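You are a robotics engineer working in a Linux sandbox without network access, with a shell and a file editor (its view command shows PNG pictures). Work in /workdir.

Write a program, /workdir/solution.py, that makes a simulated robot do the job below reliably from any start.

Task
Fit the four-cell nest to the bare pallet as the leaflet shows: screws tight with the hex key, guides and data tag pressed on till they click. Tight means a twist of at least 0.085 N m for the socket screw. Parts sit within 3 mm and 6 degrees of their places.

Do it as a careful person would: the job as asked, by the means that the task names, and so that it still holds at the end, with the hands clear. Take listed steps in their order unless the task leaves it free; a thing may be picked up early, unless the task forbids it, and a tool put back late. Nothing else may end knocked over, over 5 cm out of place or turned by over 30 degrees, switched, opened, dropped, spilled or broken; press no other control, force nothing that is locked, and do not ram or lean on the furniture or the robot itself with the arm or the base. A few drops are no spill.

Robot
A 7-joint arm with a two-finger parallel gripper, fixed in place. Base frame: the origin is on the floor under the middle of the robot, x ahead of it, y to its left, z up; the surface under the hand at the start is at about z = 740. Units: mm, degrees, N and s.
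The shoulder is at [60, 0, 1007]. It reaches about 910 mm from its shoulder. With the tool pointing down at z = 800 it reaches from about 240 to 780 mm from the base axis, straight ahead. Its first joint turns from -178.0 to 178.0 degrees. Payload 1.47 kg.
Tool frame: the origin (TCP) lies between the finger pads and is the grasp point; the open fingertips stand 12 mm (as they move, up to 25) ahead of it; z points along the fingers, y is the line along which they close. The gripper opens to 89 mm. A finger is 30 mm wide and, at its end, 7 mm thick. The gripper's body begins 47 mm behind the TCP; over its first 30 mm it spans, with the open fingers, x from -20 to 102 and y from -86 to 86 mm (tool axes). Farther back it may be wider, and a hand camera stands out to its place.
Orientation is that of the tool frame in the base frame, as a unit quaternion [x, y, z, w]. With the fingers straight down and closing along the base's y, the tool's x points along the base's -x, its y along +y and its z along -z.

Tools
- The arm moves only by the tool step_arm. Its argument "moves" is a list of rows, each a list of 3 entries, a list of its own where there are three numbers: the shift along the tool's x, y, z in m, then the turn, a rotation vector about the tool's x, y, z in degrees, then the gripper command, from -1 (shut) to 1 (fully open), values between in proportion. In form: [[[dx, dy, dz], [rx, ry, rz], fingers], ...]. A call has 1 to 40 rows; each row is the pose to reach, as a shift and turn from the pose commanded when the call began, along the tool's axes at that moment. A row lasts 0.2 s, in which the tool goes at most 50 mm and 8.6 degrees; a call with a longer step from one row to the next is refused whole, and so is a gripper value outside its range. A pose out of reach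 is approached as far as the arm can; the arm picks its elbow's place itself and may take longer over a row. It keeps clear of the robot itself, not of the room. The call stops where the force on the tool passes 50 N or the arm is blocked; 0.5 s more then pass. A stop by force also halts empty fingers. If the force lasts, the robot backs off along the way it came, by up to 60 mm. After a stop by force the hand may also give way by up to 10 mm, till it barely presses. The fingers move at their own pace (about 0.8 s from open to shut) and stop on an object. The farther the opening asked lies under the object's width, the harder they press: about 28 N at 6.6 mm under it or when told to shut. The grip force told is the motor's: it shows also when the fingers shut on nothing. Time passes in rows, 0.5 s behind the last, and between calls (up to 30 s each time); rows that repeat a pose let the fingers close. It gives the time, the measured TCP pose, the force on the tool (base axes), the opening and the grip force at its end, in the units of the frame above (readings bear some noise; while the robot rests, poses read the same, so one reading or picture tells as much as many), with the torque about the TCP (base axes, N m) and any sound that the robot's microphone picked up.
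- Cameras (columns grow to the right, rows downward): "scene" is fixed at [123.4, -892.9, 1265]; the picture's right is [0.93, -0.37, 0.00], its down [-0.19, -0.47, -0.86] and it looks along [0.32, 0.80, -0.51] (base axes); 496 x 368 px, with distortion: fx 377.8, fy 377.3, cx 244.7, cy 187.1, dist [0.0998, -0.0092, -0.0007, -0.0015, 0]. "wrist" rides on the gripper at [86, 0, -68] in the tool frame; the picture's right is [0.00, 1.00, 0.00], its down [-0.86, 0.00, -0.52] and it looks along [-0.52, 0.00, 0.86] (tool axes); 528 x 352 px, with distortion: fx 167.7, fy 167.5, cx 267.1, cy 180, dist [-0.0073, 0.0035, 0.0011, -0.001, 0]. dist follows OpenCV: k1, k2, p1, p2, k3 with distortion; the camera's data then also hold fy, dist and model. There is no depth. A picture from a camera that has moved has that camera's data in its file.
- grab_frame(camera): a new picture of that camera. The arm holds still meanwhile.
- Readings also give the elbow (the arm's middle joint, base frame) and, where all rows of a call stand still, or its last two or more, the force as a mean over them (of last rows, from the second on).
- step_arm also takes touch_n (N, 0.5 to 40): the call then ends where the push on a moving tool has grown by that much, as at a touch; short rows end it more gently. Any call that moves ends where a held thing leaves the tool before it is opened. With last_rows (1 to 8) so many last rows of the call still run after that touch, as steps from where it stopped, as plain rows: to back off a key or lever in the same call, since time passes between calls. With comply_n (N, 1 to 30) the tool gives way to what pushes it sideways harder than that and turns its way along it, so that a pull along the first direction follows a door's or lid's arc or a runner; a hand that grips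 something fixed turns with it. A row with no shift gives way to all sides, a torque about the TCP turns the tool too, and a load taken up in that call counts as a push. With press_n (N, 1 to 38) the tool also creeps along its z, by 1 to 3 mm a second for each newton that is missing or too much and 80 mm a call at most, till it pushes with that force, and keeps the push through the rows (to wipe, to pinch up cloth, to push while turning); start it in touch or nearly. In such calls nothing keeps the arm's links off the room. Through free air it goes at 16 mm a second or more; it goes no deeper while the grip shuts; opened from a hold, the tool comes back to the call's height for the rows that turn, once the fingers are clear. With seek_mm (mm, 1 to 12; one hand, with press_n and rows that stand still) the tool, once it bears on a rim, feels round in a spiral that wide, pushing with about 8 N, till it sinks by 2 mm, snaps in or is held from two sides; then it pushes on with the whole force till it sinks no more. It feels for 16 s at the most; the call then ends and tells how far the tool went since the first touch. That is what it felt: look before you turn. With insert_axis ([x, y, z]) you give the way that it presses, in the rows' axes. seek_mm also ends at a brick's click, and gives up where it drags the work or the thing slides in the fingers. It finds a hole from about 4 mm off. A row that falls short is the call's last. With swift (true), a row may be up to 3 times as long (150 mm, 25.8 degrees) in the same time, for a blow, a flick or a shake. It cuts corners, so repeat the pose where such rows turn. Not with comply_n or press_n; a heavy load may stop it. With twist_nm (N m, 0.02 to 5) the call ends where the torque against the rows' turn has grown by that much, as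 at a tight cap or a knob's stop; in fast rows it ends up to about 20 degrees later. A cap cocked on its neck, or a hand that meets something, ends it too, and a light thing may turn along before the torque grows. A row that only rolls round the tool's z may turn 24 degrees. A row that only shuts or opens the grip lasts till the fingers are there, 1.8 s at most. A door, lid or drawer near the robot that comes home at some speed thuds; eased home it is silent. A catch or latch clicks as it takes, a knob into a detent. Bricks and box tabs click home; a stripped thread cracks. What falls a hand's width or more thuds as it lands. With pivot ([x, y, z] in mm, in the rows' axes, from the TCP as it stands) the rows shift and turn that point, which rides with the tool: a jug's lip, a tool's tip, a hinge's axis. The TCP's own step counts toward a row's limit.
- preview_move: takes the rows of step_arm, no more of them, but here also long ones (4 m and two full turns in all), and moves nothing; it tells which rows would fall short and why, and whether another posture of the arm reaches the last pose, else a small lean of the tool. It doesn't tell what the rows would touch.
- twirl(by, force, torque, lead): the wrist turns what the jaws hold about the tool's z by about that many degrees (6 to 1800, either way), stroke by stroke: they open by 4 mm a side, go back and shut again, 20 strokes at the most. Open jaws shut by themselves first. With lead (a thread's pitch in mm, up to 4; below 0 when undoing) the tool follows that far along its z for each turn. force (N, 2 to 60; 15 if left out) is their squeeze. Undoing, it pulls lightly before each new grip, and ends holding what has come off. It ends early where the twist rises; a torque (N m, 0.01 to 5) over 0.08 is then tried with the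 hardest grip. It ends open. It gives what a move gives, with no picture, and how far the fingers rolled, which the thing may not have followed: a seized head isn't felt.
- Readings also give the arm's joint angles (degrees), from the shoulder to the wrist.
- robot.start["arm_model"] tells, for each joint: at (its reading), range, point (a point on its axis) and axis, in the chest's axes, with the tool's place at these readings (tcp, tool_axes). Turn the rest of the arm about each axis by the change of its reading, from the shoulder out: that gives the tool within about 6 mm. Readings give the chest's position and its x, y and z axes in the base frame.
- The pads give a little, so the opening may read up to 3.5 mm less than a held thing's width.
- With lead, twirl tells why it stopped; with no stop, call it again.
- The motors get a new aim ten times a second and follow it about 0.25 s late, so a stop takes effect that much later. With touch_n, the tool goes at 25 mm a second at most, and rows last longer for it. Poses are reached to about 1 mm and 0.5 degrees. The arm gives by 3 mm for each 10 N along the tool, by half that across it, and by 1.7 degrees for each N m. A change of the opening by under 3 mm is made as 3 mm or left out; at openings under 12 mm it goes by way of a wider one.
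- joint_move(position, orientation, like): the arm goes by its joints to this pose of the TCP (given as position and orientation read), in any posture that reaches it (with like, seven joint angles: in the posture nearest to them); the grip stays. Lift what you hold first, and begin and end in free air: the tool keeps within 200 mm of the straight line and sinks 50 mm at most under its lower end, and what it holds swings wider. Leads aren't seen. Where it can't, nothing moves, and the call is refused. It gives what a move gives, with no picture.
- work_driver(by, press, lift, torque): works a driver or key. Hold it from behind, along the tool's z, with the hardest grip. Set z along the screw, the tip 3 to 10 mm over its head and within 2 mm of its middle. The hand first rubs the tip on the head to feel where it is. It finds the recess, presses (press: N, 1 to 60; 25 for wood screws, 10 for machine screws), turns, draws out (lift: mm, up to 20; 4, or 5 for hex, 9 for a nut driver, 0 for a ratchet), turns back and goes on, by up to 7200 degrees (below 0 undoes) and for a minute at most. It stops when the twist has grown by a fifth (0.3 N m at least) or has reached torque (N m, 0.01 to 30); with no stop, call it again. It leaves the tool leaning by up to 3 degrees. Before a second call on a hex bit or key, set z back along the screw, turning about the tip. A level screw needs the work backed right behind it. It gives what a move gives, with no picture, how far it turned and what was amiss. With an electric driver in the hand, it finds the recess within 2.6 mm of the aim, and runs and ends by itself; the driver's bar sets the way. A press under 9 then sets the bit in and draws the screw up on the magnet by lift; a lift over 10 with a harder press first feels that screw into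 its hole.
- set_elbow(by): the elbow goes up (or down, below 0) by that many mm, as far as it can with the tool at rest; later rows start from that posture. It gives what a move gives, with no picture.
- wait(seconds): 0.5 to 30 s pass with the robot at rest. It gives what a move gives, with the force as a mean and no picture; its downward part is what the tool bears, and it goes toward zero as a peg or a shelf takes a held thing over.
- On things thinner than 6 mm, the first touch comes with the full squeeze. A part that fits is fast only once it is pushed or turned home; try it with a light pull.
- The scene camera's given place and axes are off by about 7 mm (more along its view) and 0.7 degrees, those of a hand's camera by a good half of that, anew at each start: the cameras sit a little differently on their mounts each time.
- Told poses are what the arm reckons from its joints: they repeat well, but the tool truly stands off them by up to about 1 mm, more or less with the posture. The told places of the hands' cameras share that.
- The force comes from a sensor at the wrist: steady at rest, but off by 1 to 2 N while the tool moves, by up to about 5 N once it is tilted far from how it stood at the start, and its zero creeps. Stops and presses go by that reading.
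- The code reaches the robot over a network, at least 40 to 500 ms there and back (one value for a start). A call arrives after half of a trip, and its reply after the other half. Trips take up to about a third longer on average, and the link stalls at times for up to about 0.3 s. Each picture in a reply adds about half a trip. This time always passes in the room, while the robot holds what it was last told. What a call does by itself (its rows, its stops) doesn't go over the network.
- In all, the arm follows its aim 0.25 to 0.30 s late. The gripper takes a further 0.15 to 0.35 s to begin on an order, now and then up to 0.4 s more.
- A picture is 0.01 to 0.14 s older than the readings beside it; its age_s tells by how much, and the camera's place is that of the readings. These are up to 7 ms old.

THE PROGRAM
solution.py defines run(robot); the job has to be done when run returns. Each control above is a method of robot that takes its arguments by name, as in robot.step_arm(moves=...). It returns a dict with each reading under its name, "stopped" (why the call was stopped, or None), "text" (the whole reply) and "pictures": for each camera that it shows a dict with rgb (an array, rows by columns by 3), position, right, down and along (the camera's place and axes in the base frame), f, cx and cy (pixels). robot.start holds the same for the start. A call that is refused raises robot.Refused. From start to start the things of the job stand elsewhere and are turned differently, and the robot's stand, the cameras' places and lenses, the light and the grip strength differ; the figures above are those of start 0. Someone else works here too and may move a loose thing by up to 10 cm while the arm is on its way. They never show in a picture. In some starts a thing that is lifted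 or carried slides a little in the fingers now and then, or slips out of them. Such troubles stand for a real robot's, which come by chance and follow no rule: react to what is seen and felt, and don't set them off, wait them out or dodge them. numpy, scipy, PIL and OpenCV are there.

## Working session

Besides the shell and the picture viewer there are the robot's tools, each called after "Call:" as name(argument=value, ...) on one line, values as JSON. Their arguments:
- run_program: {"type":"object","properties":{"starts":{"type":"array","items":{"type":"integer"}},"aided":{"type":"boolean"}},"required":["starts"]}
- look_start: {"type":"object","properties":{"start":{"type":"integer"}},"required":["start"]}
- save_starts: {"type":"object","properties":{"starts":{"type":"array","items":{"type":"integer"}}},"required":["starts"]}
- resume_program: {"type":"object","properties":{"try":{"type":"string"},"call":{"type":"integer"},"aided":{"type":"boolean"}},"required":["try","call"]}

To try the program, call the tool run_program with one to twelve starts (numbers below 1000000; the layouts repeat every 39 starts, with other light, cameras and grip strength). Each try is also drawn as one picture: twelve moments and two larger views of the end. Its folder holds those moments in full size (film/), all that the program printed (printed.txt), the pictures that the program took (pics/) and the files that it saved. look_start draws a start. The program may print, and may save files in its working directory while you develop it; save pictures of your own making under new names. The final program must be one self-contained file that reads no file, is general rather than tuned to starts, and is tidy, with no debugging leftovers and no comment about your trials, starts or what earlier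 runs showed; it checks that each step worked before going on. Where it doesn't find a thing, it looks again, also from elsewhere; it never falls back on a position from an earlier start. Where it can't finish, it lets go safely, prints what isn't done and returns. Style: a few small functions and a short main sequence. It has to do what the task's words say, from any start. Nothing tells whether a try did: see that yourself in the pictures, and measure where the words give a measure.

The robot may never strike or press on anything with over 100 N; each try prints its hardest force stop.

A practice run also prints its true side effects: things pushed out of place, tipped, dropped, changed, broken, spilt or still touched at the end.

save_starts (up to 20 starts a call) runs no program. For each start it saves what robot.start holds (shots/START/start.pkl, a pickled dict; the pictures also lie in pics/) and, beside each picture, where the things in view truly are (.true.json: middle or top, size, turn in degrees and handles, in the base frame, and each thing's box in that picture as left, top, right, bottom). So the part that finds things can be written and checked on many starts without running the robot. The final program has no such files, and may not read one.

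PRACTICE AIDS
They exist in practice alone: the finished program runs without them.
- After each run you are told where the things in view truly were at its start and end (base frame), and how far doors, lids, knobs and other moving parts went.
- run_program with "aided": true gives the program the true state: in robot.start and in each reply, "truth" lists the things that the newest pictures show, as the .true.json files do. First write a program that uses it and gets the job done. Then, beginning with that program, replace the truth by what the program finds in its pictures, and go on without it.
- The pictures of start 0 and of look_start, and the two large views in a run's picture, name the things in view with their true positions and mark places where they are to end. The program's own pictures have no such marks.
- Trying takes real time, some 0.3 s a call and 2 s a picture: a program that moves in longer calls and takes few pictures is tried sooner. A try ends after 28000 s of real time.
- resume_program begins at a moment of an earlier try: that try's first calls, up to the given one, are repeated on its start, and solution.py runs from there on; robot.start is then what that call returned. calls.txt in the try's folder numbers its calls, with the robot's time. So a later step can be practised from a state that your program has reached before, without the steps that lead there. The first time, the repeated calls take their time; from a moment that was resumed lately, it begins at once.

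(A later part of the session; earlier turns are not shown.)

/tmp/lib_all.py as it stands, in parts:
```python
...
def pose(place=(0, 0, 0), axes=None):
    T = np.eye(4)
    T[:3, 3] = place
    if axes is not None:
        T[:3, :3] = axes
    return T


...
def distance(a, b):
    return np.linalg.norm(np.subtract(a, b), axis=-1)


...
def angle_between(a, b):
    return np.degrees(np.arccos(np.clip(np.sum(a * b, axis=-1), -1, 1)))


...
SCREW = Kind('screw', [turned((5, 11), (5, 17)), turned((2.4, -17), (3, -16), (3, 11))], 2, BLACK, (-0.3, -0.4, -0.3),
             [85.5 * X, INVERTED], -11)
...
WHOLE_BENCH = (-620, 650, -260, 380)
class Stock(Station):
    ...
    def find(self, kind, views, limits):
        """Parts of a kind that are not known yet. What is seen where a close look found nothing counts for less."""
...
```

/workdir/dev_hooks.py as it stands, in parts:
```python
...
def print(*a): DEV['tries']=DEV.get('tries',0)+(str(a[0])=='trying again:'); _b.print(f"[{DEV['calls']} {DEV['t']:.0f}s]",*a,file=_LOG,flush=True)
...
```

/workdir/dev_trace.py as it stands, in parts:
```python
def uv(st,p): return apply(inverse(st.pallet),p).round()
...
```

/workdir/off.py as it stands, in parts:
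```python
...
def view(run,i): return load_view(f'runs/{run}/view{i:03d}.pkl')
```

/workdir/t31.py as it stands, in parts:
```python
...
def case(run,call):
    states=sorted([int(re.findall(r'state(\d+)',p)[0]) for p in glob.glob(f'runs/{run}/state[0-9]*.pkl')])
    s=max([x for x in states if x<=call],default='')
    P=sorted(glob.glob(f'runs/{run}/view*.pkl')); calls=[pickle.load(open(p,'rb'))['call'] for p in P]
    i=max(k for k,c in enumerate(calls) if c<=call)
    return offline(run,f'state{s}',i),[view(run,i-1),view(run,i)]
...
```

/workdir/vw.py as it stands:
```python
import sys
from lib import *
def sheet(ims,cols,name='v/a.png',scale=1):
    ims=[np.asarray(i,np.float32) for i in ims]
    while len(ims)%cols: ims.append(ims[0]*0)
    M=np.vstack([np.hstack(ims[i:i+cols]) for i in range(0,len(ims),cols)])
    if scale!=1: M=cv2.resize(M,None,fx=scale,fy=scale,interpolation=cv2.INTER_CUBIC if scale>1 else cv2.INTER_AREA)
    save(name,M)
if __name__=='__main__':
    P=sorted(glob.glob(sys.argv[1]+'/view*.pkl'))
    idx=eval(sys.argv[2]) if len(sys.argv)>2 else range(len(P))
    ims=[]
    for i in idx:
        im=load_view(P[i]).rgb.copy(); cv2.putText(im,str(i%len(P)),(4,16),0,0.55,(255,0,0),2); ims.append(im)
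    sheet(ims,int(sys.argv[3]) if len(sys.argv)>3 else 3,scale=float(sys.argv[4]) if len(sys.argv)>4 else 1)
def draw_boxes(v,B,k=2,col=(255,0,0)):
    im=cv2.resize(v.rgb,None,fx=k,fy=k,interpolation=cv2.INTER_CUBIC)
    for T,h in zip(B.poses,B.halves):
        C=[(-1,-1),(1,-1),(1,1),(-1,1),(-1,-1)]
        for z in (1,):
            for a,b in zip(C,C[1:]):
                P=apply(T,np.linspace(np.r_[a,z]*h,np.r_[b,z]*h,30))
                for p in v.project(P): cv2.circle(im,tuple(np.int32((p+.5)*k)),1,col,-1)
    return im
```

```bash
cd /workdir && cat off.py t31.py t34.py sm.sh rng.sh; ./sm.sh 044 2>&1 | cut -c1-170 | head -150
```

```text
# offline job from a saved state
from vw import *
KINDS={k.name:k for k in COUNTS}
def offline(run,state,view=None):
    S=pickle.load(open(f'runs/{run}/{state}.pkl','rb'))
    arm=Arm.__new__(Arm); arm.model=Kinematics(S['start']); arm.mount=S['mount']; arm.correction=S['correction']; arm.load=None; arm.opening=arm.width=S['opening']
    if view is not None:
        d=pickle.load(open(f'runs/{run}/view{view:03d}.pkl','rb')); arm.joints=d['joints']; arm.tool=arm.aim=d['read_tool']; arm.width=d['opening']
    st=Job(arm); st.pallet,st.rack,st.leaflet=S['pallet'],S['rack'],S['leaflet']
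    st.loose=[Part(KINDS[n],T,m) for n,T,m in S['loose']]; st.fitted=[Part(KINDS[n],T,m) for n,T,m in S['fitted']]
    return st
def uv(st,p): return apply(inverse(st.pallet),p).round()
def tl(T): return round(np.degrees(np.arctan2(-T[2,0],-T[2,2])))
def view(run,i): return load_view(f'runs/{run}/view{i:03d}.pkl')
from off import *
import re
def case(run,call):
    states=sorted([int(re.findall(r'state(\d+)',p)[0]) for p in glob.glob(f'runs/{run}/state[0-9]*.pkl')])
    s=max([x for x in states if x<=call],default='')
    P=sorted(glob.glob(f'runs/{run}/view*.pkl')); calls=[pickle.load(open(p,'rb'))['call'] for p in P]
    i=max(k for k,c in enumerate(calls) if c<=call)
    return offline(run,f'state{s}',i),[view(run,i-1),view(run,i)]
def draw(st,p,pu,name):
    k=2.0; c=apply(inverse(st.pallet),p.place); im=np.full((520,400,3),255,np.uint8)
    def px(P): q=apply(inverse(st.pallet),P); return np.int32(np.c_[200+(q[:,0]-c[0])*k,260-(q[:,1]-c[1])*k])
    def poly(P,col,w=1): cv2.polylines(im,[cv2.convexHull(px(P))],True,col,w)
    B=st.obstacles(p)
    for T,h in zip(B.poses,B.halves):
        if h.max()<250: poly(apply(T,np.array(list(itertools.product((-1,1),repeat=3)))*h),(0,0,0))
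    for S in p.kind.solids: poly(apply(p.pose,S),(255,0,0))
    if pu:
      for T,col in((pu.start,(0,150,0)),(pu.end,(0,0,255))):
        for s in(-1,1):
            poly(apply(T,list(itertools.product((-15.2,15.2),(s*pu.opening/2,s*(pu.opening/2+7)),(fingertip(pu.opening),fingertip(pu.opening)-6)))),col)
    cv2.putText(im,name,(4,16),0,0.5,(255,0,255),1)
    return im
if __name__=='__main__':
  ims=[]
  for run in sorted(glob.glob('runs/03[478]_start*')):
    run=run[5:]; last=None; n=0
    for l in open(f'runs/{run}/log.txt'):
        m=re.match(r'\[(\d+) .*SHOVE (.*?) \[(.*?)\]',l)
        if not m: continue
        at=np.array(m[3].split(),float)
        if last is not None and distance(at,last)<14 or n>=2: continue
        last=at; n+=1
        if len(sys.argv)>1 and not re.search(sys.argv[1],run): continue
        st,V=case(run,int(m[1])); kind=KINDS[m[2]]; place=apply(st.pallet,at)
        ps=[q for q in st.loose if q.kind is kind]
        if not ps: continue
        p=min(ps,key=lambda q:distance(q.place,place)); p.pose=pose(place,p.pose[:3,:3])
        ok=st.measure(p,V); t=time.time()
        pu=plan_push(st.arm.model,p,heading(st.pallet[:3,0]),st.scene(p),[])
        print(run,m[1],kind.name,ok,uv(st,p.place),(inverse(st.pallet)@p.pose)[:3,2],'->',pu and (uv(st,pu.end[:3,3])-uv(st,pu.start[:3,3]),pu.on_shank,pu.opening,tl(pu.start),round(pu.cost,1)),'%.0fs'%(time.time()-t),flush=True)
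        ims.append(draw(st,p,pu,run))
  sheet(ims,5,scale=0.8)
from t31 import *
ims=[]
for run,call in (('044_start142',534),('044_start136',646),('044_start139',244),('044_start160',982),('044_start160',336),('044_start134',360)):
    st,V=case(run,call)
    for v in V:
        im=v.rgb.copy(); cv2.putText(im,run[9:],(4,16),0,0.55,(255,0,0),2); ims.append(im)
    print(run,[(t['name'][-5:],uv(st,np.array(t['centre'])).tolist(),t['yaw']-round(heading(st.pallet[:3,0])),t['tilt']) for t in V[1].truth if t['name'] not in('bare pallet','prismatic cell','bridge busbar')])
sheet(ims,4,scale=0.9)
#!/bin/bash
# summary of the troubles in each run of a batch
for d in $(ls -d runs/$1_start* | sort -V); do echo "## $d $(tail -1 $d/log.txt | cut -c1-90)"; grep -h "trying again\|while \|SHOVE\|CLEAR\|MOVED [lb]\|WATCHDOG\|viewpoint\|LET FALL\|MISSING {'" $d/log.txt | sed 's/set up .*MISSING/MISSING/; s/trying again: //' | cut -c1-110 | awk '{k=$0; sub(/^\[[^]]*\]/,"",k); if(k==p){n++}else{if(n>0)print "      x" n+1; n=0; print "  " $0}; p=k} END{if(n>0)print "      x" n+1}' | head -${2:-12}; done
#!/bin/bash
# rng.sh run from to [width] [exclude]
grep -v -E "${5:-rub |pressed|near |felt}" runs/$1/log.txt | awk -F'[[ ]' -v a=$2 -v b=$3 '$2>=a && $2<=b' | sed -E 's/ +/ /g' | cut -c1-${4:-190}
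## runs/044_start133 [772 1369s] the nest is fitted
## runs/044_start134 [1703 3120s] WATCHDOG
  [90 182s] LET FALL rail [447. -96. 842.] tilt 0
  [90 182s] it slipped out of the fingers
  [200 396s] LET FALL screw [ 431. -219.  866.] tilt -38
  [200 396s] it slipped out of the fingers
  [210 418s] CLEAR screw [323.  90. -23.]
  [257 524s] LET FALL screw [ 434. -215.  917.] tilt 23
  [257 524s] it slipped out of the fingers
  [282 567s] LET FALL screw [ 427. -226.  857.] tilt 16
  [282 567s] it slipped out of the fingers
  [304 616s] LET FALL screw [ 447. -227.  865.] tilt -45
  [304 616s] it slipped out of the fingers
  [380 744s] the screw does not go in
## runs/044_start135 [1146 1950s] the nest is fitted
  [112 182s] LET FALL screw [488. 319. 866.] tilt 38
  [112 182s] it slipped out of the fingers
  [161 259s] LET FALL screw [620. -27. 870.] tilt 18
  [161 259s] it slipped out of the fingers
  [230 364s] CLEAR side guide [ 358. -179.  -20.]
  [424 736s] the key has shifted in the fingers
      x4
  [735 1302s] LET FALL side guide [531. 242. 836.] tilt -9
  [735 1302s] it slipped out of the fingers
      x3
  [855 1483s] the side guide seems to have moved
  [963 1648s] LET FALL stop post [414. 426. 902.] tilt 0
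## runs/044_start136 [743 1686s] WATCHDOG
  [81 142s] LET FALL rail [496. 110. 843.] tilt -15
  [81 142s] it slipped out of the fingers
  [608 1150s] LET FALL stop post [ 452. -148.  842.] tilt 0
  [608 1150s] it slipped out of the fingers
  [646 1206s] there is no way to take the stop post
      x25
  [743 1686s] WATCHDOG
## runs/044_start139 [321 662s] WATCHDOG
  [50 94s] LET FALL rail [538.   6. 842.] tilt 0
  [50 94s] it slipped out of the fingers
  [80 151s] the rail does not go in
  [110 195s] LET FALL rail [570.  55. 883.] tilt 1
  [110 195s] it slipped out of the fingers
  [150 256s] the rail is not properly between the fingers
  [160 271s] the rail seems to have moved
  [171 286s] it is no longer where it was seen
  [212 360s] CLEAR screw [289.  91. -23.]
  [233 400s] LET FALL screw [624. 117. 848.] tilt -7
  [233 400s] it slipped out of the fingers
  [244 415s] there is no way to take the rail
## runs/044_start142 [1021 2389s] WATCHDOG
  [283 469s] the key has shifted in the fingers
      x2
  [522 949s] it slipped out of the fingers
  [534 963s] CLEAR side guide [ 105. -182.  -21.]
  [540 972s] CLEAR side guide [ 104. -182.  -21.]
  [546 1002s] CLEAR stop post [ 198. -197.  -14.]
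  [571 1043s] CLEAR side guide [ 104. -182.  -21.]
      x2
  [583 1083s] there is no way to take the side guide
  [590 1093s] CLEAR side guide [ 104. -182.  -21.]
      x2
  [602 1131s] there is no way to take the side guide
## runs/044_start144 [1115 1949s] the nest is fitted
  [85 147s] LET FALL rail [ 468. -294.  866.] tilt 0
  [85 147s] it slipped out of the fingers
  [114 194s] LET FALL rail [ 354. -348.  842.] tilt 0
  [114 194s] it slipped out of the fingers
  [196 324s] LET FALL screw [ 261. -429.  842.] tilt -30
  [196 324s] it slipped out of the fingers
  [291 484s] CLEAR hex key [390.  30.  26.]
  [467 848s] the key has shifted in the fingers
      x3
  [699 1286s] LET FALL side guide [ 322. -179.  860.] tilt 23
  [699 1286s] it slipped out of the fingers
  [727 1331s] LET FALL side guide [ 392. -354.  859.] tilt -16
## runs/044_start145 [1012 1715s] the nest is fitted
  [46 88s] LET FALL rail [550. 364. 818.] tilt 0
  [46 88s] it slipped out of the fingers
  [115 196s] the rail is not properly between the fingers
  [166 274s] LET FALL screw [466. 102. 827.] tilt -16
  [166 274s] it slipped out of the fingers
  [254 409s] LET FALL screw [ 496. -113.  852.] tilt 14
  [254 409s] it slipped out of the fingers
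  [306 486s] LET FALL screw [691. -38. 844.] tilt -19
  [306 486s] it slipped out of the fingers
  [411 682s] the key has shifted in the fingers
      x2
  [650 1161s] it slipped out of the fingers
## runs/044_start149 [812 1418s] the nest is fitted
  [50 95s] LET FALL rail [536. 104. 842.] tilt 0
  [50 95s] it slipped out of the fingers
  [110 180s] LET FALL screw [456. -96. 859.] tilt 17
  [110 180s] it slipped out of the fingers
  [670 1200s] LET FALL stop post [378. 160. 847.] tilt 14
  [670 1200s] it slipped out of the fingers
## runs/044_start153 [907 1641s] the nest is fitted
  [178 312s] LET FALL screw [424. 256. 866.] tilt -38
  [178 312s] it slipped out of the fingers
  [471 936s] LET FALL side guide [278. 488. 873.] tilt 7
  [471 936s] it slipped out of the fingers
  [485 958s] the side guide seems to have moved
  [502 988s] LET FALL side guide [356. 460. 854.] tilt -47
  [502 988s] it slipped out of the fingers
  [650 1233s] LET FALL stop post [462. 368. 864.] tilt 0
  [650 1233s] it slipped out of the fingers
  [677 1277s] LET FALL stop post [463. 367. 864.] tilt 0
  [677 1277s] it slipped out of the fingers
## runs/044_start156 [1849 3432s] WATCHDOG
  [77 162s] LET FALL rail [475. -49. 880.] tilt 1
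  [77 162s] it slipped out of the fingers
  [209 417s] LET FALL screw [ 432. -217.  864.] tilt 30
  [209 417s] it slipped out of the fingers
  [226 448s] it is no longer where it was seen
  [322 633s] the screw does not go in
      x8
  [787 1490s] LET FALL screw [ 554. -216.  871.] tilt 8
  [787 1490s] it slipped out of the fingers
  [862 1623s] the screw does not go in
      x8
  [1435 2660s] LET FALL screw [ 511. -291.  932.] tilt -64
## runs/044_start160 [1035 2084s] WATCHDOG
  [54 97s] LET FALL rail [376. 525. 892.] tilt 0
  [54 97s] it slipped out of the fingers
      x2
  [254 388s] SHOVE screw [359. -66. -22.] [ -2. -75.   0.] True 0 0
  [317 502s] it slipped out of the fingers
  [336 539s] the hex key is not properly between the fingers
      x8
  [599 1021s] the key has shifted in the fingers
  [905 1617s] LET FALL stop post [365. 520. 902.] tilt 1
  [905 1617s] it slipped out of the fingers
  [954 1703s] LET FALL stop post [362. 410. 863.] tilt 0
  [954 1703s] it slipped out of the fingers
```

```bash
cd /workdir && ./rng.sh 044_start134 195 470 170 | head -90; echo; ./rng.sh 044_start156 200 400 170 | head -60
```

```text
[195 387s] width 9.6
[200 396s] LET FALL screw [ 431. -219. 866.] tilt -38
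[200 396s] trying again: it slipped out of the fingers
[200 396s] LOOK FOR {'screw': 1} view 45
[206 405s] still missing {}
[210 418s] CLEAR screw [323. 90. -23.]
[214 439s] take screw [323. 90. -23.] m0.72 cost 5.8 w 10 17 tilts -2 -10 to [ 400. -185. -26.] view 52
[222 456s] width 4.4
[237 487s] take screw [ 400. -185. -26.] m0.84 cost 2.6 w 10 25 tilts -63 22 to [108. -45. 23.] view 55
[246 508s] width 9.6
[255 521s] step_arm {} [434.2, -215.4, 916.9] F [-0.2, -1.0, 0.2] w 23.6 ['heard: thud']
[257 524s] LET FALL screw [ 434. -215. 917.] tilt 23
[257 524s] trying again: it slipped out of the fingers
[257 524s] LOOK FOR {'screw': 1} view 56
[263 532s] still missing {}
[267 541s] take screw [159. -60. 4.] m0.78 cost 2.4 w 10 25 tilts -63 22 to [108. -45. 23.] view 61
[275 557s] width 9.6
[282 567s] LET FALL screw [ 427. -226. 857.] tilt 16
[282 567s] trying again: it slipped out of the fingers
[282 567s] LOOK FOR {'screw': 1} view 62
[288 577s] still missing {}
[292 589s] take screw [163. -58. 4.] m0.78 cost 3.2 w 10 25 tilts 40 -45 to [108. -45. 27.] view 67
[300 606s] width 9.6
[304 616s] LET FALL screw [ 447. -227. 865.] tilt -45
[304 616s] trying again: it slipped out of the fingers
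[304 616s] LOOK FOR {'screw': 1} view 68
[310 623s] still missing {}
[314 634s] take screw [ 88. -45. 26.] m0.76 cost 2.4 w 10 25 tilts -63 22 to [108. -45. 23.] view 73
[323 653s] width 9.6
[329 661s] hold screw true-est [-0.69 0.66 0.14] tilt 1 0.3 yaw 29.0 -135.0 ('in tool', array([-0. , 0.9, -0.1]))
[329 661s] inhand fit 74 [-1.6 0.8 1.2] [ 1.2 1.4 -0.1] 0.79 tilt 23
[380 744s] way in False
[380 744s] trying again: the screw does not go in
[381 746s] PUT BACK
[396 773s] take screw [ 86. -45. 26.] m0.75 cost 2.4 w 10 25 tilts -63 22 to [108. -45. 23.] view 77
[405 793s] width 9.6
[411 801s] hold screw true-est [-0.85 -0.5 0.23] tilt 2 0.1 yaw 57.0 -104.9 ('in tool', array([ 0.6, 0.7, -0.5]))
[411 801s] inhand fit 78 [-1.6 1. 1.5] [ 0.9 0.8 -0.1] 0.8 tilt 23
[462 882s] way in False
[462 882s] trying again: the screw does not go in
[463 884s] PUT BACK

[200 402s] width 9.6
[209 417s] LET FALL screw [ 432. -217. 864.] tilt 30
[209 417s] trying again: it slipped out of the fingers
[209 417s] LOOK FOR {'screw': 1} view 45
[215 425s] still missing {}
[220 437s] LOOK FOR {'screw': 1} view 50
[226 448s] still missing {}
[226 448s] trying again: it is no longer where it was seen
[231 464s] take screw [422. -0. -22.] m0.74 cost 7.7 w 10 25 tilts -65 -65 to [150. 85. 4.] view 55
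[239 489s] width 4.4
[255 519s] take screw [149. 84. 4.] m0.86 cost 3.9 w 10 25 tilts 18 -68 to [108. -45. 31.] view 58
[264 537s] width 9.6
[271 548s] hold screw true-est [-0.08 -0.42 -0.24] tilt 1 0.2 yaw -122.0 75.0 ('in tool', array([-0.4, 0. , -0.3]))
[271 548s] inhand fit 59 [-0.7 0.3 1.7] [ 1. -2.4 0. ] 0.8 tilt -68
[322 633s] way in False
[322 633s] trying again: the screw does not go in
[323 635s] PUT BACK
[337 664s] take screw [150. 84. 4.] m0.86 cost 4.0 w 10 25 tilts 18 -68 to [108. -45. 31.] view 62
[345 681s] width 9.6
[352 692s] hold screw true-est [ 0.23 -0.54 0.32] tilt 1 0.2 yaw -151.0 45.0 ('in tool', array([ 0.2, 0.5, -0.3]))
[352 692s] inhand fit 63 [-0.4 0.2 1.7] [ 1.2 -1.6 0.1] 0.79 tilt -68
[364 712s] way in True
[367 717s] trying again: the screw does not go in
[368 719s] PUT BACK
[383 750s] take screw [149. 85. 4.] m0.86 cost 4.1 w 10 25 tilts 18 -68 to [108. -45. 31.] view 66
[391 769s] width 9.6
[396 778s] hold screw true-est [0.54 0.43 0.44] tilt 1 0.1 yaw 31.0 -134.8 ('in tool', array([ 0.1, -0.1, -0.8]))
[396 778s] inhand fit 67 [-0.8 0.5 1.5] [-0.4 -2.1 -0. ] 0.78 tilt -67
```

```bash
cd /workdir && cat src/f_arm.py src/g_station.py
```

```text
# ---------------------------------------------------------------- moving the arm

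GIVE = 0.3              # mm by which the arm gives to each newton along the tool
CARRYING_LEG = 70.0     # mm; the arm gathers little speed on so short a way
DETOURS = [apply(turn(Z * side), (aside, 0, up)) for up in (50, 110, 180, 260)
           for aside, side in [(0, 0)] + [(up * 0.7, side) for side in range(0, 360, 60)]]


class Dropped(Trouble):
    """The held thing has left the fingers."""


class Refused(Trouble):
    """The robot would not make a move."""


class Arm:
    """The robot, moved by poses in the base frame."""

    def __init__(self, robot):
        self.robot = robot
        self.model = Kinematics(robot.start)
        self.clicks = 0
        self.take(robot.start)
        self.aim = self.tool
        self.opening = FULL_OPENING
        self.load = None        # the held part, with its pose in the tool's frame
        self.held_width = 0.0
        self.mount = inverse(self.tool) @ View(robot.start['pictures']['wrist'], self.width, self.tool).told
        self.correction = np.eye(4)

    def take(self, reply):
        self.tool = pose(reply['position'], Rotation.from_quat(reply['orientation']).as_matrix())
        self.joints = np.array(reply['joint angles'], float)
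        self.width = reply['width']
        self.force = np.array(reply['wrist_force'], float)
        self.twist = reply['moment'][2]
        self.clicks += any(line.startswith('heard') and ('snap' in line or 'click' in line) for line in reply['text'].split('\n'))
        return reply['stopped']

    def call(self, control, **arguments):
        """Run one of the robot's controls; returns why it stopped, or None."""
        try:
            stopped = self.take(getattr(self.robot, control)(**arguments))
        except self.robot.Refused as refusal:
            raise Refused(f'{control} was refused: {refusal}') from None
        if stopped:
            self.aim = self.tool
        if self.load is not None and (self.width < 1.5 or 'left the tool' in str(stopped)):
            self.load = None
            raise Dropped('it slipped out of the fingers')
        return stopped

    def row(self, goal):
        return [(apply(inverse(self.aim), goal[:3, 3]) / 1000).tolist(), rotation_between(self.aim, goal).tolist(),
                float(np.clip(2 * self.opening / FULL_OPENING - 1, -1, 1))]

    def rows(self, goals, stride):
        rows, last = [], self.aim
        for goal in goals:
            spin = rotation_between(last, goal)
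            count = int(max(distance(goal[:3, 3], last[:3, 3]) / stride, np.linalg.norm(spin) / 8)) + 1
            for part in np.arange(1, count + 1) / count:
                place = last[:3, 3] + part * (goal[:3, 3] - last[:3, 3])
                rows.append(self.row(pose(place, (last @ turn(spin * part))[:3, :3])))
            last = goal
        return rows

    def move(self, *goals, stride=40.0, touch=None):
        """Go through the goals on straight lines. Returns False where it stopped at a touch."""
        rows = self.rows(goals, stride)
        self.aim = goals[-1]
        stopped = self.call('step_arm', moves=rows, **({'touch_n': touch} if touch else {}))
        if stopped and 'as much as was asked' not in stopped:
            raise Trouble(f'the arm stopped: {stopped}')
        return not stopped

    def away(self, tool, height):
        """The pose from which the hand comes down to the tool pose, and to which it leaves it."""
        return backed(tool, height) if self.load is None else raised(tool, height)

    def rise(self, height, stride=40.0):
        self.move(self.away(self.aim, height), stride=stride)

    def grip(self, opening):
        self.opening = opening
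        self.call('step_arm', moves=[self.row(self.aim)])

    def press(self, force, seconds=1.0, **options):
        self.rub([self.aim] * round(seconds * 5), force, **options)

    def rub(self, tools, force, **options):
        """Go through the tool poses, one a row, while pushing straight down with a force; below zero it pulls."""
        stopped = self.call('step_arm', moves=[self.row(tool) for tool in tools], press_n=abs(force),
                            insert_axis=(-np.sign(force) * Z @ self.aim[:3, :3]).tolist(), **options)
        if stopped or 'seek_mm' in options:
            self.aim = self.tool
        else:
            self.aim = raised(tools[-1], self.tool[2, 3] - GIVE * force - tools[-1][2, 3])
        return stopped

    def look(self):
        picture = self.robot.grab_frame(camera='wrist')['pictures']['wrist']
        return View(picture, self.width, self.tool).locate(self.mount, self.correction)

    def body(self, *openings):
        """The hand and its load; with openings, the room that the fingers take while they move between those."""
        openings = openings or [self.width]
        hand = hand_boxes(min(openings), max(openings))
        return hand if self.load is None else hand + self.load.boxes()

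    def clearance(self, q, obstacles, *openings):
        """How far hand, load and wrist keep from the obstacles in each posture."""
        return np.minimum(self.body(*openings).at(self.model.forward(q)[0]).gap(obstacles),
                          self.model.wrist_boxes(q).gap(obstacles))

    def free_above(self, tool, joints, obstacles, opening):
        """How far above the tool pose the hand has room to swing and to take the opening, and the posture there."""
        heights = np.arange(0, 121, 10.0)
        q, strain = self.model.solve([self.away(tool, height) for height in heights], joints)
        q[0], strain[0] = joints, 0
        passing = self.clearance(q, obstacles, opening)
        open_way = np.logical_and.accumulate(np.isfinite(strain) & (passing > min(passing[0], 2) - 1))
        room = self.clearance(q, obstacles, self.width, opening)
        i = np.where(open_way, np.minimum(room, 12) - heights / 100, -np.inf).argmax()
        return heights[i], q[i]

    def route(self, joints, obstacles):
        """Postures that lead to the given one, round the obstacles."""
        ends = np.array([self.joints, joints])
        margin = min(16.0, self.clearance(ends, obstacles).min() - 3)

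        def is_clear(a, b):
            return self.clearance(np.linspace(a, b, int(np.abs(b - a).max() / 3) + 4), obstacles).min() >= margin

        if is_clear(*ends):
            return [joints]
        detours = []
        for end, tool in zip(ends, self.model.forward(ends)[0]):
            q, strain = self.model.solve([pose(shift) @ tool for shift in DETOURS], end)
            detours.append([(0, end)] + [(np.linalg.norm(shift) + 40 * cost, stop) for shift, stop, cost
                                         in zip(DETOURS, q, strain) if np.isfinite(cost) and is_clear(end, stop)])
        for (first, a), (second, b) in sorted(itertools.product(*detours), key=lambda way: way[0][0] + way[1][0])[:300]:
            if is_clear(a, b):
                return [stop for length, stop in ((first, a), (second, b)) if length] + [joints]
        raise Trouble('there is no clear way')

    def swing(self, joints, goal=None):
        """Go by the joints; in legs where the tool would swing far out or sink, or has to go gently with a load."""
        tools = self.model.forward(np.linspace(self.joints, joints, 13))[0]
        places = tools[:, :3, 3]
        legs = 1 if self.load is None else int(distance(places[1:], places[:-1]).sum() / CARRYING_LEG) + 1
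        if (distance(places, np.linspace(places[0], places[-1], 13)).max() > 120
                or places[:, 2].min() < places[[0, -1], 2].min() - 30):
            legs = max(legs, 2)
        if legs > 1:
            self.swing(self.joints + (joints - self.joints) / legs)
            return self.swing(joints, goal)
        self.aim = tools[-1] if goal is None else goal
        try:
            stopped = self.call('joint_move', position=self.aim[:3, 3].tolist(), like=joints.tolist(),
                                orientation=Rotation.from_matrix(self.aim[:3, :3]).as_quat().tolist())
        except Refused:
            goal, self.aim = self.aim, self.tool
            if np.abs(joints - self.joints).max() < 20:
                return self.move(goal)
            self.swing((self.joints + joints) / 2)
            return self.swing(joints, goal)
        if stopped:
            raise Trouble(f'the arm stopped: {stopped}')

    def travel(self, goal, obstacles, joints=None, opening=None):
        """Go to the goal round the obstacles. The fingers take the opening before the last stretch."""
        if joints is None:
            (joints,), (strain,) = self.model.solve(goal)
            if not np.isfinite(strain):
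                raise Trouble('the pose is out of reach')
        arrival, joints = self.free_above(goal, joints, obstacles, self.width if opening is None else opening)
        if self.clearance(joints[None], obstacles, self.width, self.width if opening is None else opening)[0] < -1:
            raise Trouble('there is no room for the hand')
        departure, _ = self.free_above(self.aim, self.joints, obstacles, self.width)
        if departure > 0:
            self.rise(departure, stride=20)
        *over, _ = self.route(joints, obstacles)
        for stop in over:
            self.swing(stop)
        self.swing(joints, self.away(goal, arrival))
        if opening is not None:
            self.grip(opening)
        if arrival > 0:
            self.move(goal, stride=20)


# ---------------------------------------------------------------- the station: where it is, and looking at it

# Where the camera stands (x, y, z) and what it looks at (x, y), in the pallet's frame.
CALIBRATION_VIEWS = [((150, -110, 170), (150, -30)), ((60, 0, 150), (130, 0)),
                     ((150, 80, 150), (150, 10)), ((230, 0, 190), (140, 0))]
SURVEY_VIEWS = [((40, -200, 260), (30, -110)), ((250, -200, 230), (240, -120)), ((430, -160, 230), (410, -80)),
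                ((400, 170, 230), (390, 90)), ((245, 120, 200), (245, 50)), ((0, 170, 240), (0, 90)),
                ((-380, 120, 270), (-380, 20)), ((-300, -200, 270), (-320, -110))]
NOOK_VIEWS = [((362, -110, 150), (364, -60)), ((366, -20, 190), (364, -40)), ((245, -80, 170), (245, -40)),
              ((245, 20, 170), (245, 50)), ((460, 0, 190), (420, 10)), ((340, 120, 170), (350, 80))]
FURTHER_VIEWS = [((x, y, 200), (x, y + 30)) for x, y in
                 ((500, -200), (300, -220), (100, -220), (-100, -220), (-300, -220), (-500, -200), (-500, 0), (-500, 200),
                  (-300, 200), (-260, 0), (-120, 140), (0, -40), (120, 140), (300, 220), (500, 200), (540, 0))]


class Station:
    """The fixed things on the bench."""

    def __init__(self, arm):
        self.arm = arm
        self.pallet = self.rack = self.leaflet = None
        x, y, _ = arm.model.shoulder
        self.robot_boxes = Boxes.of((x - 70, x + 70, y - 70, y + 70, 600, 1080))

    @property
    def bench_top(self):
        return self.pallet[2, 3] - PALLET_HEIGHT

    def supports(self):
        """Everything fixed that a part can lie on."""
        boxes = (PALLET_BODY + Boxes.of((-1000, 1500, -260, 800, -100, -PALLET_HEIGHT))).at(self.pallet)
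        return boxes if self.rack is None else boxes + RACK_BODY.at(self.rack)

    def surroundings(self):
        """Everything else that is fixed, and the room that is not the robot's."""
        beyond = Boxes.of((-900, -680, -400, 800, -30, 800), (655, 1500, -260, 800, -30, 110), (-900, 900, 560, 800, -30, 800))
        if self.leaflet is None:
            leaflet = Boxes.of((-330, 330, 0, 100, 0, 330)).at(self.pallet @ pose((0, 135, -30)) @ turn(-X * 25))
        else:
            leaflet = LEAFLET_BOXES.at(self.leaflet)
        return self.robot_boxes + (PALLET_PINS + beyond).at(self.pallet) + leaflet

    def ground(self, x0, x1, y0, y1):
        """A map of points on the bench and on what is fixed to it, between limits in the pallet's frame."""
        x, y = np.meshgrid(np.arange(x0, x1, CELL), np.arange(y0, y1, CELL))
        points = apply(self.pallet, np.stack([x, y, 0 * x], -1))
        points[..., 2] = np.maximum(self.supports().top(points), self.bench_top)
        return points

    def view_from(self, eyes, eye_costs, target, obstacles):
        """Bring the camera to the best of the eyes that the arm can get to, and take a picture of the target."""
        arm = self.arm
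        turns = list(itertools.product(range(0, 360, 20), (0, -20, -38)))
        tools = np.tile([tool_axes(side, tilt) for side, tilt in turns], (len(eyes), 1, 1))
        cost = (eye_costs[:, None] + np.abs(turns)[:, 1] / 60).ravel()
        eyes = np.repeat(eyes, len(turns), 0)
        tools[:, :3, 3] = eyes - tools[:, :3, :3] @ arm.mount[:3, 3]
        sight = np.einsum('ni,nij->nj', unit(target - eyes), (tools @ arm.mount)[:, :3, :3])
        off_centre = angle_between(sight, unit(Z - 0.3 * Y))
        usable = (off_centre < 30) & (sight[:, 1] < 0.08) & np.isfinite(cost)
        usable[usable] = arm.body().at(tools[usable]).gap(obstacles) > 18
        tools, cost = tools[usable], (cost + off_centre / 15)[usable]
        if len(tools):
            q, strain = arm.model.solve(tools)
            cost += np.where(arm.clearance(q, obstacles) > 15, strain, np.inf) + np.abs(q - arm.joints).max(1) / 200
        for i in [i for i in np.argsort(cost) if np.isfinite(cost[i])][:3]:
            try:
                arm.travel(tools[i], obstacles, q[i])
                return arm.look()
            except Dropped:
                raise
            except Trouble as trouble:
                print('another viewpoint is needed:', trouble)
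        raise Trouble('there is no viewpoint')

    def view_near(self, eye, target, obstacles):
        pulls = np.array([0, 50, 110, 180, -50])
        inwards = unit((self.arm.model.shoulder - eye) * [1, 1, 0])
        return self.view_from(eye + pulls[:, None] * inwards, np.abs(pulls) / 40, target, obstacles)

    def views_from(self, viewpoints, obstacles):
        """Pictures from those of the viewpoints, given in the pallet's frame, that the arm can get to."""
        views = []
        for eye, target in viewpoints:
            eye = eye + np.random.uniform(-8, 8, 3)
            try:
                views.append(self.view_near(apply(self.pallet, eye), apply(self.pallet, (*target, -20)), obstacles))
            except Trouble as trouble:
                print('a viewpoint is left out:', trouble)
        return views

    def close_views(self, target, obstacles, blockers, count=2):
        """Pictures of the target from near by and from different sides."""
        ways = np.array([apply(turn(Z * side) @ turn(Y * slant), Z) for side in range(0, 360, 30) for slant in (15, 32, 48)])
        ranges = np.repeat([140, 175, 220, 280], len(ways))
        ways = np.tile(ways, (4, 1))
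        eyes = target + ways * ranges[:, None]
        around = target + 8 * np.array([X, -X, Y, -Y]) + 4 * Z
        cost = ranges / 60 + np.array([4 * np.mean(blockers.ray_hits(eye, around) < 0.93) for eye in eyes])
        cost += np.abs(angle_between(ways, Z) - 32) / 30
        views = []
        for _ in range(count):
            views.append(self.view_from(eyes, cost, target, obstacles))
            cost = cost + np.maximum(0, 55 - angle_between(ways, unit(views[-1].eye - target))) / 8
        return views

    def search_pallet(self):
        """Find the pallet's pattern of holes, looking round the bench as far as needed."""
        view, level = self.arm.look(), BENCH_TOP + PALLET_HEIGHT
        unknown = self.robot_boxes + Boxes.of((-2000, 2000, -2000, 2000, 0, BENCH_TOP + 200))
        for reach, bearing in itertools.product((520, 380), (0, 45, -45, 22, -22, 75, -75)):
            self.pallet = find_pattern(dark_spots(view, level), PALLET_DOTS, level, spare=1)
            if self.pallet is not None:
                return
            target = apply(turn(Z * bearing), (reach, 0, level))
            view = self.view_near(apply(turn(Z * bearing), (reach + 40, 0, level + 350)), target, unknown)
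        raise Trouble('the pallet is not to be seen')

    def search_rack(self, views):
        for spare, view in itertools.product(range(3), views):
            spots = dark_spots(view, self.bench_top + RACK_DOTS[0, 2])
            spots = spots[np.abs(apply(inverse(self.pallet), spots)[:, :2] / [225, 125]).max(1) > 1]
            self.rack = find_pattern(spots, RACK_DOTS, self.bench_top, spare, 2.5, heading(self.pallet[:3, 0]))
            if self.rack is not None:
                return
        raise Trouble('the rack is not to be seen')

    def search_leaflet(self, views):
        ground = self.ground(-420, 420, 130, 420)
        ground[..., 2] = self.bench_top
        self.leaflet = find_leaflet(views, ground)
        if self.leaflet is None:
            raise Trouble('the leaflet is not to be seen')

    def feel_pallet(self):
        """Measure the height of the pallet's top with the fingertips."""
        arm = self.arm
        spot = self.pallet @ pose((140, -70, fingertip(0))) @ tool_axes(90)
        arm.travel(raised(spot, 90), self.supports() + self.surroundings(), opening=0)
        arm.move(raised(spot, 12))
        touched = not arm.move(raised(spot, -8), stride=1.5, touch=2.0)
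        height = arm.tool[2, 3] - fingertip(0)
        arm.opening = FULL_OPENING
        arm.move(raised(spot, 90))
        if not touched or abs(height - self.pallet[2, 3]) > 6:
            raise Trouble('the top of the pallet is not where it was seen')
        self.pallet[2, 3] = height

    def calibrate(self, views):
        """Fit the camera's error and the poses of pallet and rack to the holes seen in the views."""
        arm = self.arm
        mounts = np.array([inverse(view.read_tool) @ view.told for view in views])
        arm.mount = pose(np.median(mounts[:, :3, 3], 0), Rotation.from_matrix(mounts[:, :3, :3]).mean().as_matrix())
        for reach in (25.0, 0.0):
            patterns = [(self.pallet, PALLET_DOTS)] + ([] if self.rack is None else [(self.rack, RACK_DOTS)])
            seen = [(view, i, *measure_dots(view, aligned(view, frame, dots, reach), dots))
                    for view in views for i, (frame, dots) in enumerate(patterns)]

            def placed(x):
                frames = [nudged(frame, np.r_[x[6 + 3 * i:8 + 3 * i], 0, 0, 0, x[8 + 3 * i]])
                          for i, (frame, _) in enumerate(patterns)]
                return arm.correction @ nudged(np.eye(4), x[:6]), frames

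            def misfit(x):
                correction, frames = placed(x)
                errors = [(view.project(apply(frames[i], points), view.told @ correction) - pixels).ravel()
                          for view, i, points, pixels in seen]
                return np.concatenate(errors + [0.01 * x])

            fit = least_squares(misfit, np.zeros(12), loss='soft_l1', f_scale=0.3, x_scale='jac')
            arm.correction, frames = placed(fit.x)
            self.pallet, self.rack = frames[0], frames[1] if self.rack is not None else None
            for view in views:
                view.locate(arm.mount, arm.correction)
        if sum(len(points) for *_, points, _ in seen) < 14 or np.median(np.abs(fit.fun)) > 0.5:
            raise Trouble('the camera could not be calibrated')
```

```bash
cd /workdir && cat vw.py | head -40; cat lib.py | head -40; cat > t35.py <<'E'
from t31 import *
def run_case(run,call,first,n=3,drop=None):
    st,_=case(run,call)
    V=[view(run,i) for i in range(first,first+n)]
    print(run,'loose',[(p.kind.name[-5:],uv(st,p.place).tolist()) for p in st.loose],'fitted',[(p.kind.name[-5:],uv(st,p.place).tolist()) for p in st.fitted])
    print('truth',[(t['name'][-5:],uv(st,np.array(t['centre'])).tolist(),t['tilt']) for t in V[-1].truth if 'screw' in t['name']])
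    return st,V
if __name__=='__main__':
    ims=[]
    for run,call,first in (('044_start134',206,45),('044_start156',215,45)):
        st,V=run_case(run,call,first); ims+=[v.rgb for v in V]
    sheet(ims,3,scale=1.2)
E
python3 t35.py; ./rng.sh 044_start134 160 200 170 | grep -v "^$" | tail -8;  ./rng.sh 044_start156 160 210 170 | tail -8
```

```text
import sys
from lib import *
def sheet(ims,cols,name='v/a.png',scale=1):
    ims=[np.asarray(i,np.float32) for i in ims]
    while len(ims)%cols: ims.append(ims[0]*0)
    M=np.vstack([np.hstack(ims[i:i+cols]) for i in range(0,len(ims),cols)])
    if scale!=1: M=cv2.resize(M,None,fx=scale,fy=scale,interpolation=cv2.INTER_CUBIC if scale>1 else cv2.INTER_AREA)
    save(name,M)
if __name__=='__main__':
    P=sorted(glob.glob(sys.argv[1]+'/view*.pkl'))
    idx=eval(sys.argv[2]) if len(sys.argv)>2 else range(len(P))
    ims=[]
    for i in idx:
        im=load_view(P[i]).rgb.copy(); cv2.putText(im,str(i%len(P)),(4,16),0,0.55,(255,0,0),2); ims.append(im)
    sheet(ims,int(sys.argv[3]) if len(sys.argv)>3 else 3,scale=float(sys.argv[4]) if len(sys.argv)>4 else 1)
def draw_boxes(v,B,k=2,col=(255,0,0)):
    im=cv2.resize(v.rgb,None,fx=k,fy=k,interpolation=cv2.INTER_CUBIC)
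    for T,h in zip(B.poses,B.halves):
        C=[(-1,-1),(1,-1),(1,1),(-1,1),(-1,-1)]
        for z in (1,):
            for a,b in zip(C,C[1:]):
                P=apply(T,np.linspace(np.r_[a,z]*h,np.r_[b,z]*h,30))
                for p in v.project(P): cv2.circle(im,tuple(np.int32((p+.5)*k)),1,col,-1)
    return im
import glob
exec(compile(''.join(open(f).read() for f in sorted(glob.glob('/workdir/src/[a-y]_*.py'))),'/tmp/lib_all.py','exec'))
open('/tmp/lib_all.py','w').write(''.join(open(f).read() for f in sorted(glob.glob('/workdir/src/[a-y]_*.py'))))
import pickle, json, time
np.set_printoptions(precision=2,suppress=True,linewidth=170)
def save(n,rgb): cv2.imwrite(n,np.clip(rgb,0,255).astype(np.uint8)[...,::-1])

def load_view(path,mount=None,correction=None):
    d=pickle.load(open(path,'rb'))
    v=View.__new__(View); v.rgb=d['rgb'].astype(np.float32); v.told=v.camera=d['told']; v.focal=d['focal']; v.centre=d['centre']; v.distortion=d['distortion']; v.opening=d['opening']; v.images={}; v.smooth=cv2.GaussianBlur(v.rgb,(0,0),0.55)
    v.read_tool=d['read_tool']; v.truth=d['truth']; v.path=path; v.call=d['call']
    return v.locate(d['mount'] if mount is None else mount, d['correction'] if correction is None else correction)
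def load_run(run):
    S=pickle.load(open(f'{run}/state.pkl','rb'))
    V=[load_view(p,S['mount'],S['correction']) for p in sorted(glob.glob(f'{run}/view*.pkl'))]
    return S,V
044_start134 loose [('x key', [390.0, 30.0, 26.0]), ('guide', [273.0, -226.0, -21.0]), ('guide', [-71.0, -187.0, -10.0]), ('a tag', [12.0, -165.0, -22.0]), ('g peg', [410.0, 149.0, -11.0]), (' post', [104.0, -196.0, -14.0]), (' post', [172.0, -184.0, -14.0]), (' post', [443.0, -181.0, -14.0]), (' post', [363.0, -55.0, -11.0]), ('screw', [259.0, -120.0, -26.0]), ('screw', [323.0, 90.0, -23.0])] fitted [('rail', [0.0, 45.0, 11.0]), ('rail', [0.0, -45.0, 11.0]), ('screw', [108.0, 45.0, 16.0]), ('screw', [-108.0, 45.0, 16.0])]
truth [('screw', [107.0, -45.0, 16.0], 0), ('screw', [-109.0, 45.0, 16.0], 0), ('screw', [322.0, 90.0, -24.0], 76), ('screw', [107.0, 45.0, 16.0], 0)]
044_start156 loose [('x key', [390.0, 30.0, 26.0]), ('guide', [-253.0, -175.0, -21.0]), ('guide', [2.0, -182.0, -20.0]), ('a tag', [-103.0, -171.0, -21.0]), ('g peg', [285.0, -152.0, -11.0]), (' post', [139.0, -181.0, -14.0]), (' post', [361.0, -35.0, -10.0]), (' post', [196.0, -181.0, -14.0]), (' post', [44.0, 165.0, -14.0]), ('screw', [221.0, 237.0, -26.0]), ('screw', [422.0, -0.0, -22.0])] fitted [('rail', [0.0, 45.0, 11.0]), ('rail', [-0.0, -45.0, 11.0]), ('screw', [108.0, 45.0, 16.0]), ('screw', [-108.0, 45.0, 16.0])]
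truth [('screw', [109.0, -45.0, 16.0], 0), ('screw', [423.0, 0.0, -22.0], 85), ('screw', [109.0, 45.0, 16.0], 0), ('screw', [-107.0, 46.0, 16.0], 0)]
[161 306s] === advance screw [108. -45. 16.]
[167 320s] take screw [ 259. -120. -26.] m0.84 cost 9.3 w 24.794228634059944 31.794228634059944 tilts 4 4 to [150. -85. 4.] view 41
[176 346s] width 4.8
[186 368s] take screw [153. -83. 4.] m0.82 cost 2.8 w 10 25 tilts 48 -38 to [108. -45. 27.] view 44
[195 387s] width 9.6
[200 396s] LET FALL screw [ 431. -219. 866.] tilt -38
[200 396s] trying again: it slipped out of the fingers
[200 396s] LOOK FOR {'screw': 1} view 45
[163 319s] === advance screw [108. -45. 16.]
[170 335s] take screw [222. 237. -26.] m0.84 cost 5.9 w 10 25 tilts -10 -10 to [150. 85. 4.] view 41
[178 356s] width 4.8
[191 382s] take screw [150. 85. 4.] m0.82 cost 2.4 w 10 25 tilts -55 30 to [108. -45. 23.] view 44
[200 402s] width 9.6
[209 417s] LET FALL screw [ 432. -217. 864.] tilt 30
[209 417s] trying again: it slipped out of the fingers
[209 417s] LOOK FOR {'screw': 1} view 45
```

```bash
cd /workdir && cat > t36.py <<'E'
from t35 import *
def show(st,L): return [(p.kind.name[-5:],uv(st,p.place).tolist(),round(angle_between(p.pose[:3,2],Z)),round(p.match,2)) for p in L]
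for run,call,first,gone in (('044_start134',206,45,(259,-120)),('044_start156',215,45,(221,237))):
    st,V=run_case(run,call,first)
    st.loose=[p for p in st.loose if distance(uv(st,p.place)[:2],gone)>3]
    t=time.time(); print('found',show(st,st.find(SCREW,V,WHOLE_BENCH)),time.time()-t)
E
python3 t36.py
```

```text
044_start134 loose [('x key', [390.0, 30.0, 26.0]), ('guide', [273.0, -226.0, -21.0]), ('guide', [-71.0, -187.0, -10.0]), ('a tag', [12.0, -165.0, -22.0]), ('g peg', [410.0, 149.0, -11.0]), (' post', [104.0, -196.0, -14.0]), (' post', [172.0, -184.0, -14.0]), (' post', [443.0, -181.0, -14.0]), (' post', [363.0, -55.0, -11.0]), ('screw', [259.0, -120.0, -26.0]), ('screw', [323.0, 90.0, -23.0])] fitted [('rail', [0.0, 45.0, 11.0]), ('rail', [0.0, -45.0, 11.0]), ('screw', [108.0, 45.0, 16.0]), ('screw', [-108.0, 45.0, 16.0])]
truth [('screw', [107.0, -45.0, 16.0], 0), ('screw', [-109.0, 45.0, 16.0], 0), ('screw', [322.0, 90.0, -24.0], 76), ('screw', [107.0, 45.0, 16.0], 0)]
found [('screw', [323.0, 90.0, -23.0], 73, np.float64(0.76))] 1.253563642501831
044_start156 loose [('x key', [390.0, 30.0, 26.0]), ('guide', [-253.0, -175.0, -21.0]), ('guide', [2.0, -182.0, -20.0]), ('a tag', [-103.0, -171.0, -21.0]), ('g peg', [285.0, -152.0, -11.0]), (' post', [139.0, -181.0, -14.0]), (' post', [361.0, -35.0, -10.0]), (' post', [196.0, -181.0, -14.0]), (' post', [44.0, 165.0, -14.0]), ('screw', [221.0, 237.0, -26.0]), ('screw', [422.0, -0.0, -22.0])] fitted [('rail', [0.0, 45.0, 11.0]), ('rail', [-0.0, -45.0, 11.0]), ('screw', [108.0, 45.0, 16.0]), ('screw', [-108.0, 45.0, 16.0])]
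truth [('screw', [109.0, -45.0, 16.0], 0), ('screw', [423.0, 0.0, -22.0], 85), ('screw', [109.0, 45.0, 16.0], 0), ('screw', [-107.0, 46.0, 16.0], 0)]
found [('screw', [109.0, -43.0, 44.0], 169, np.float64(0.58))] 1.9116432666778564
```

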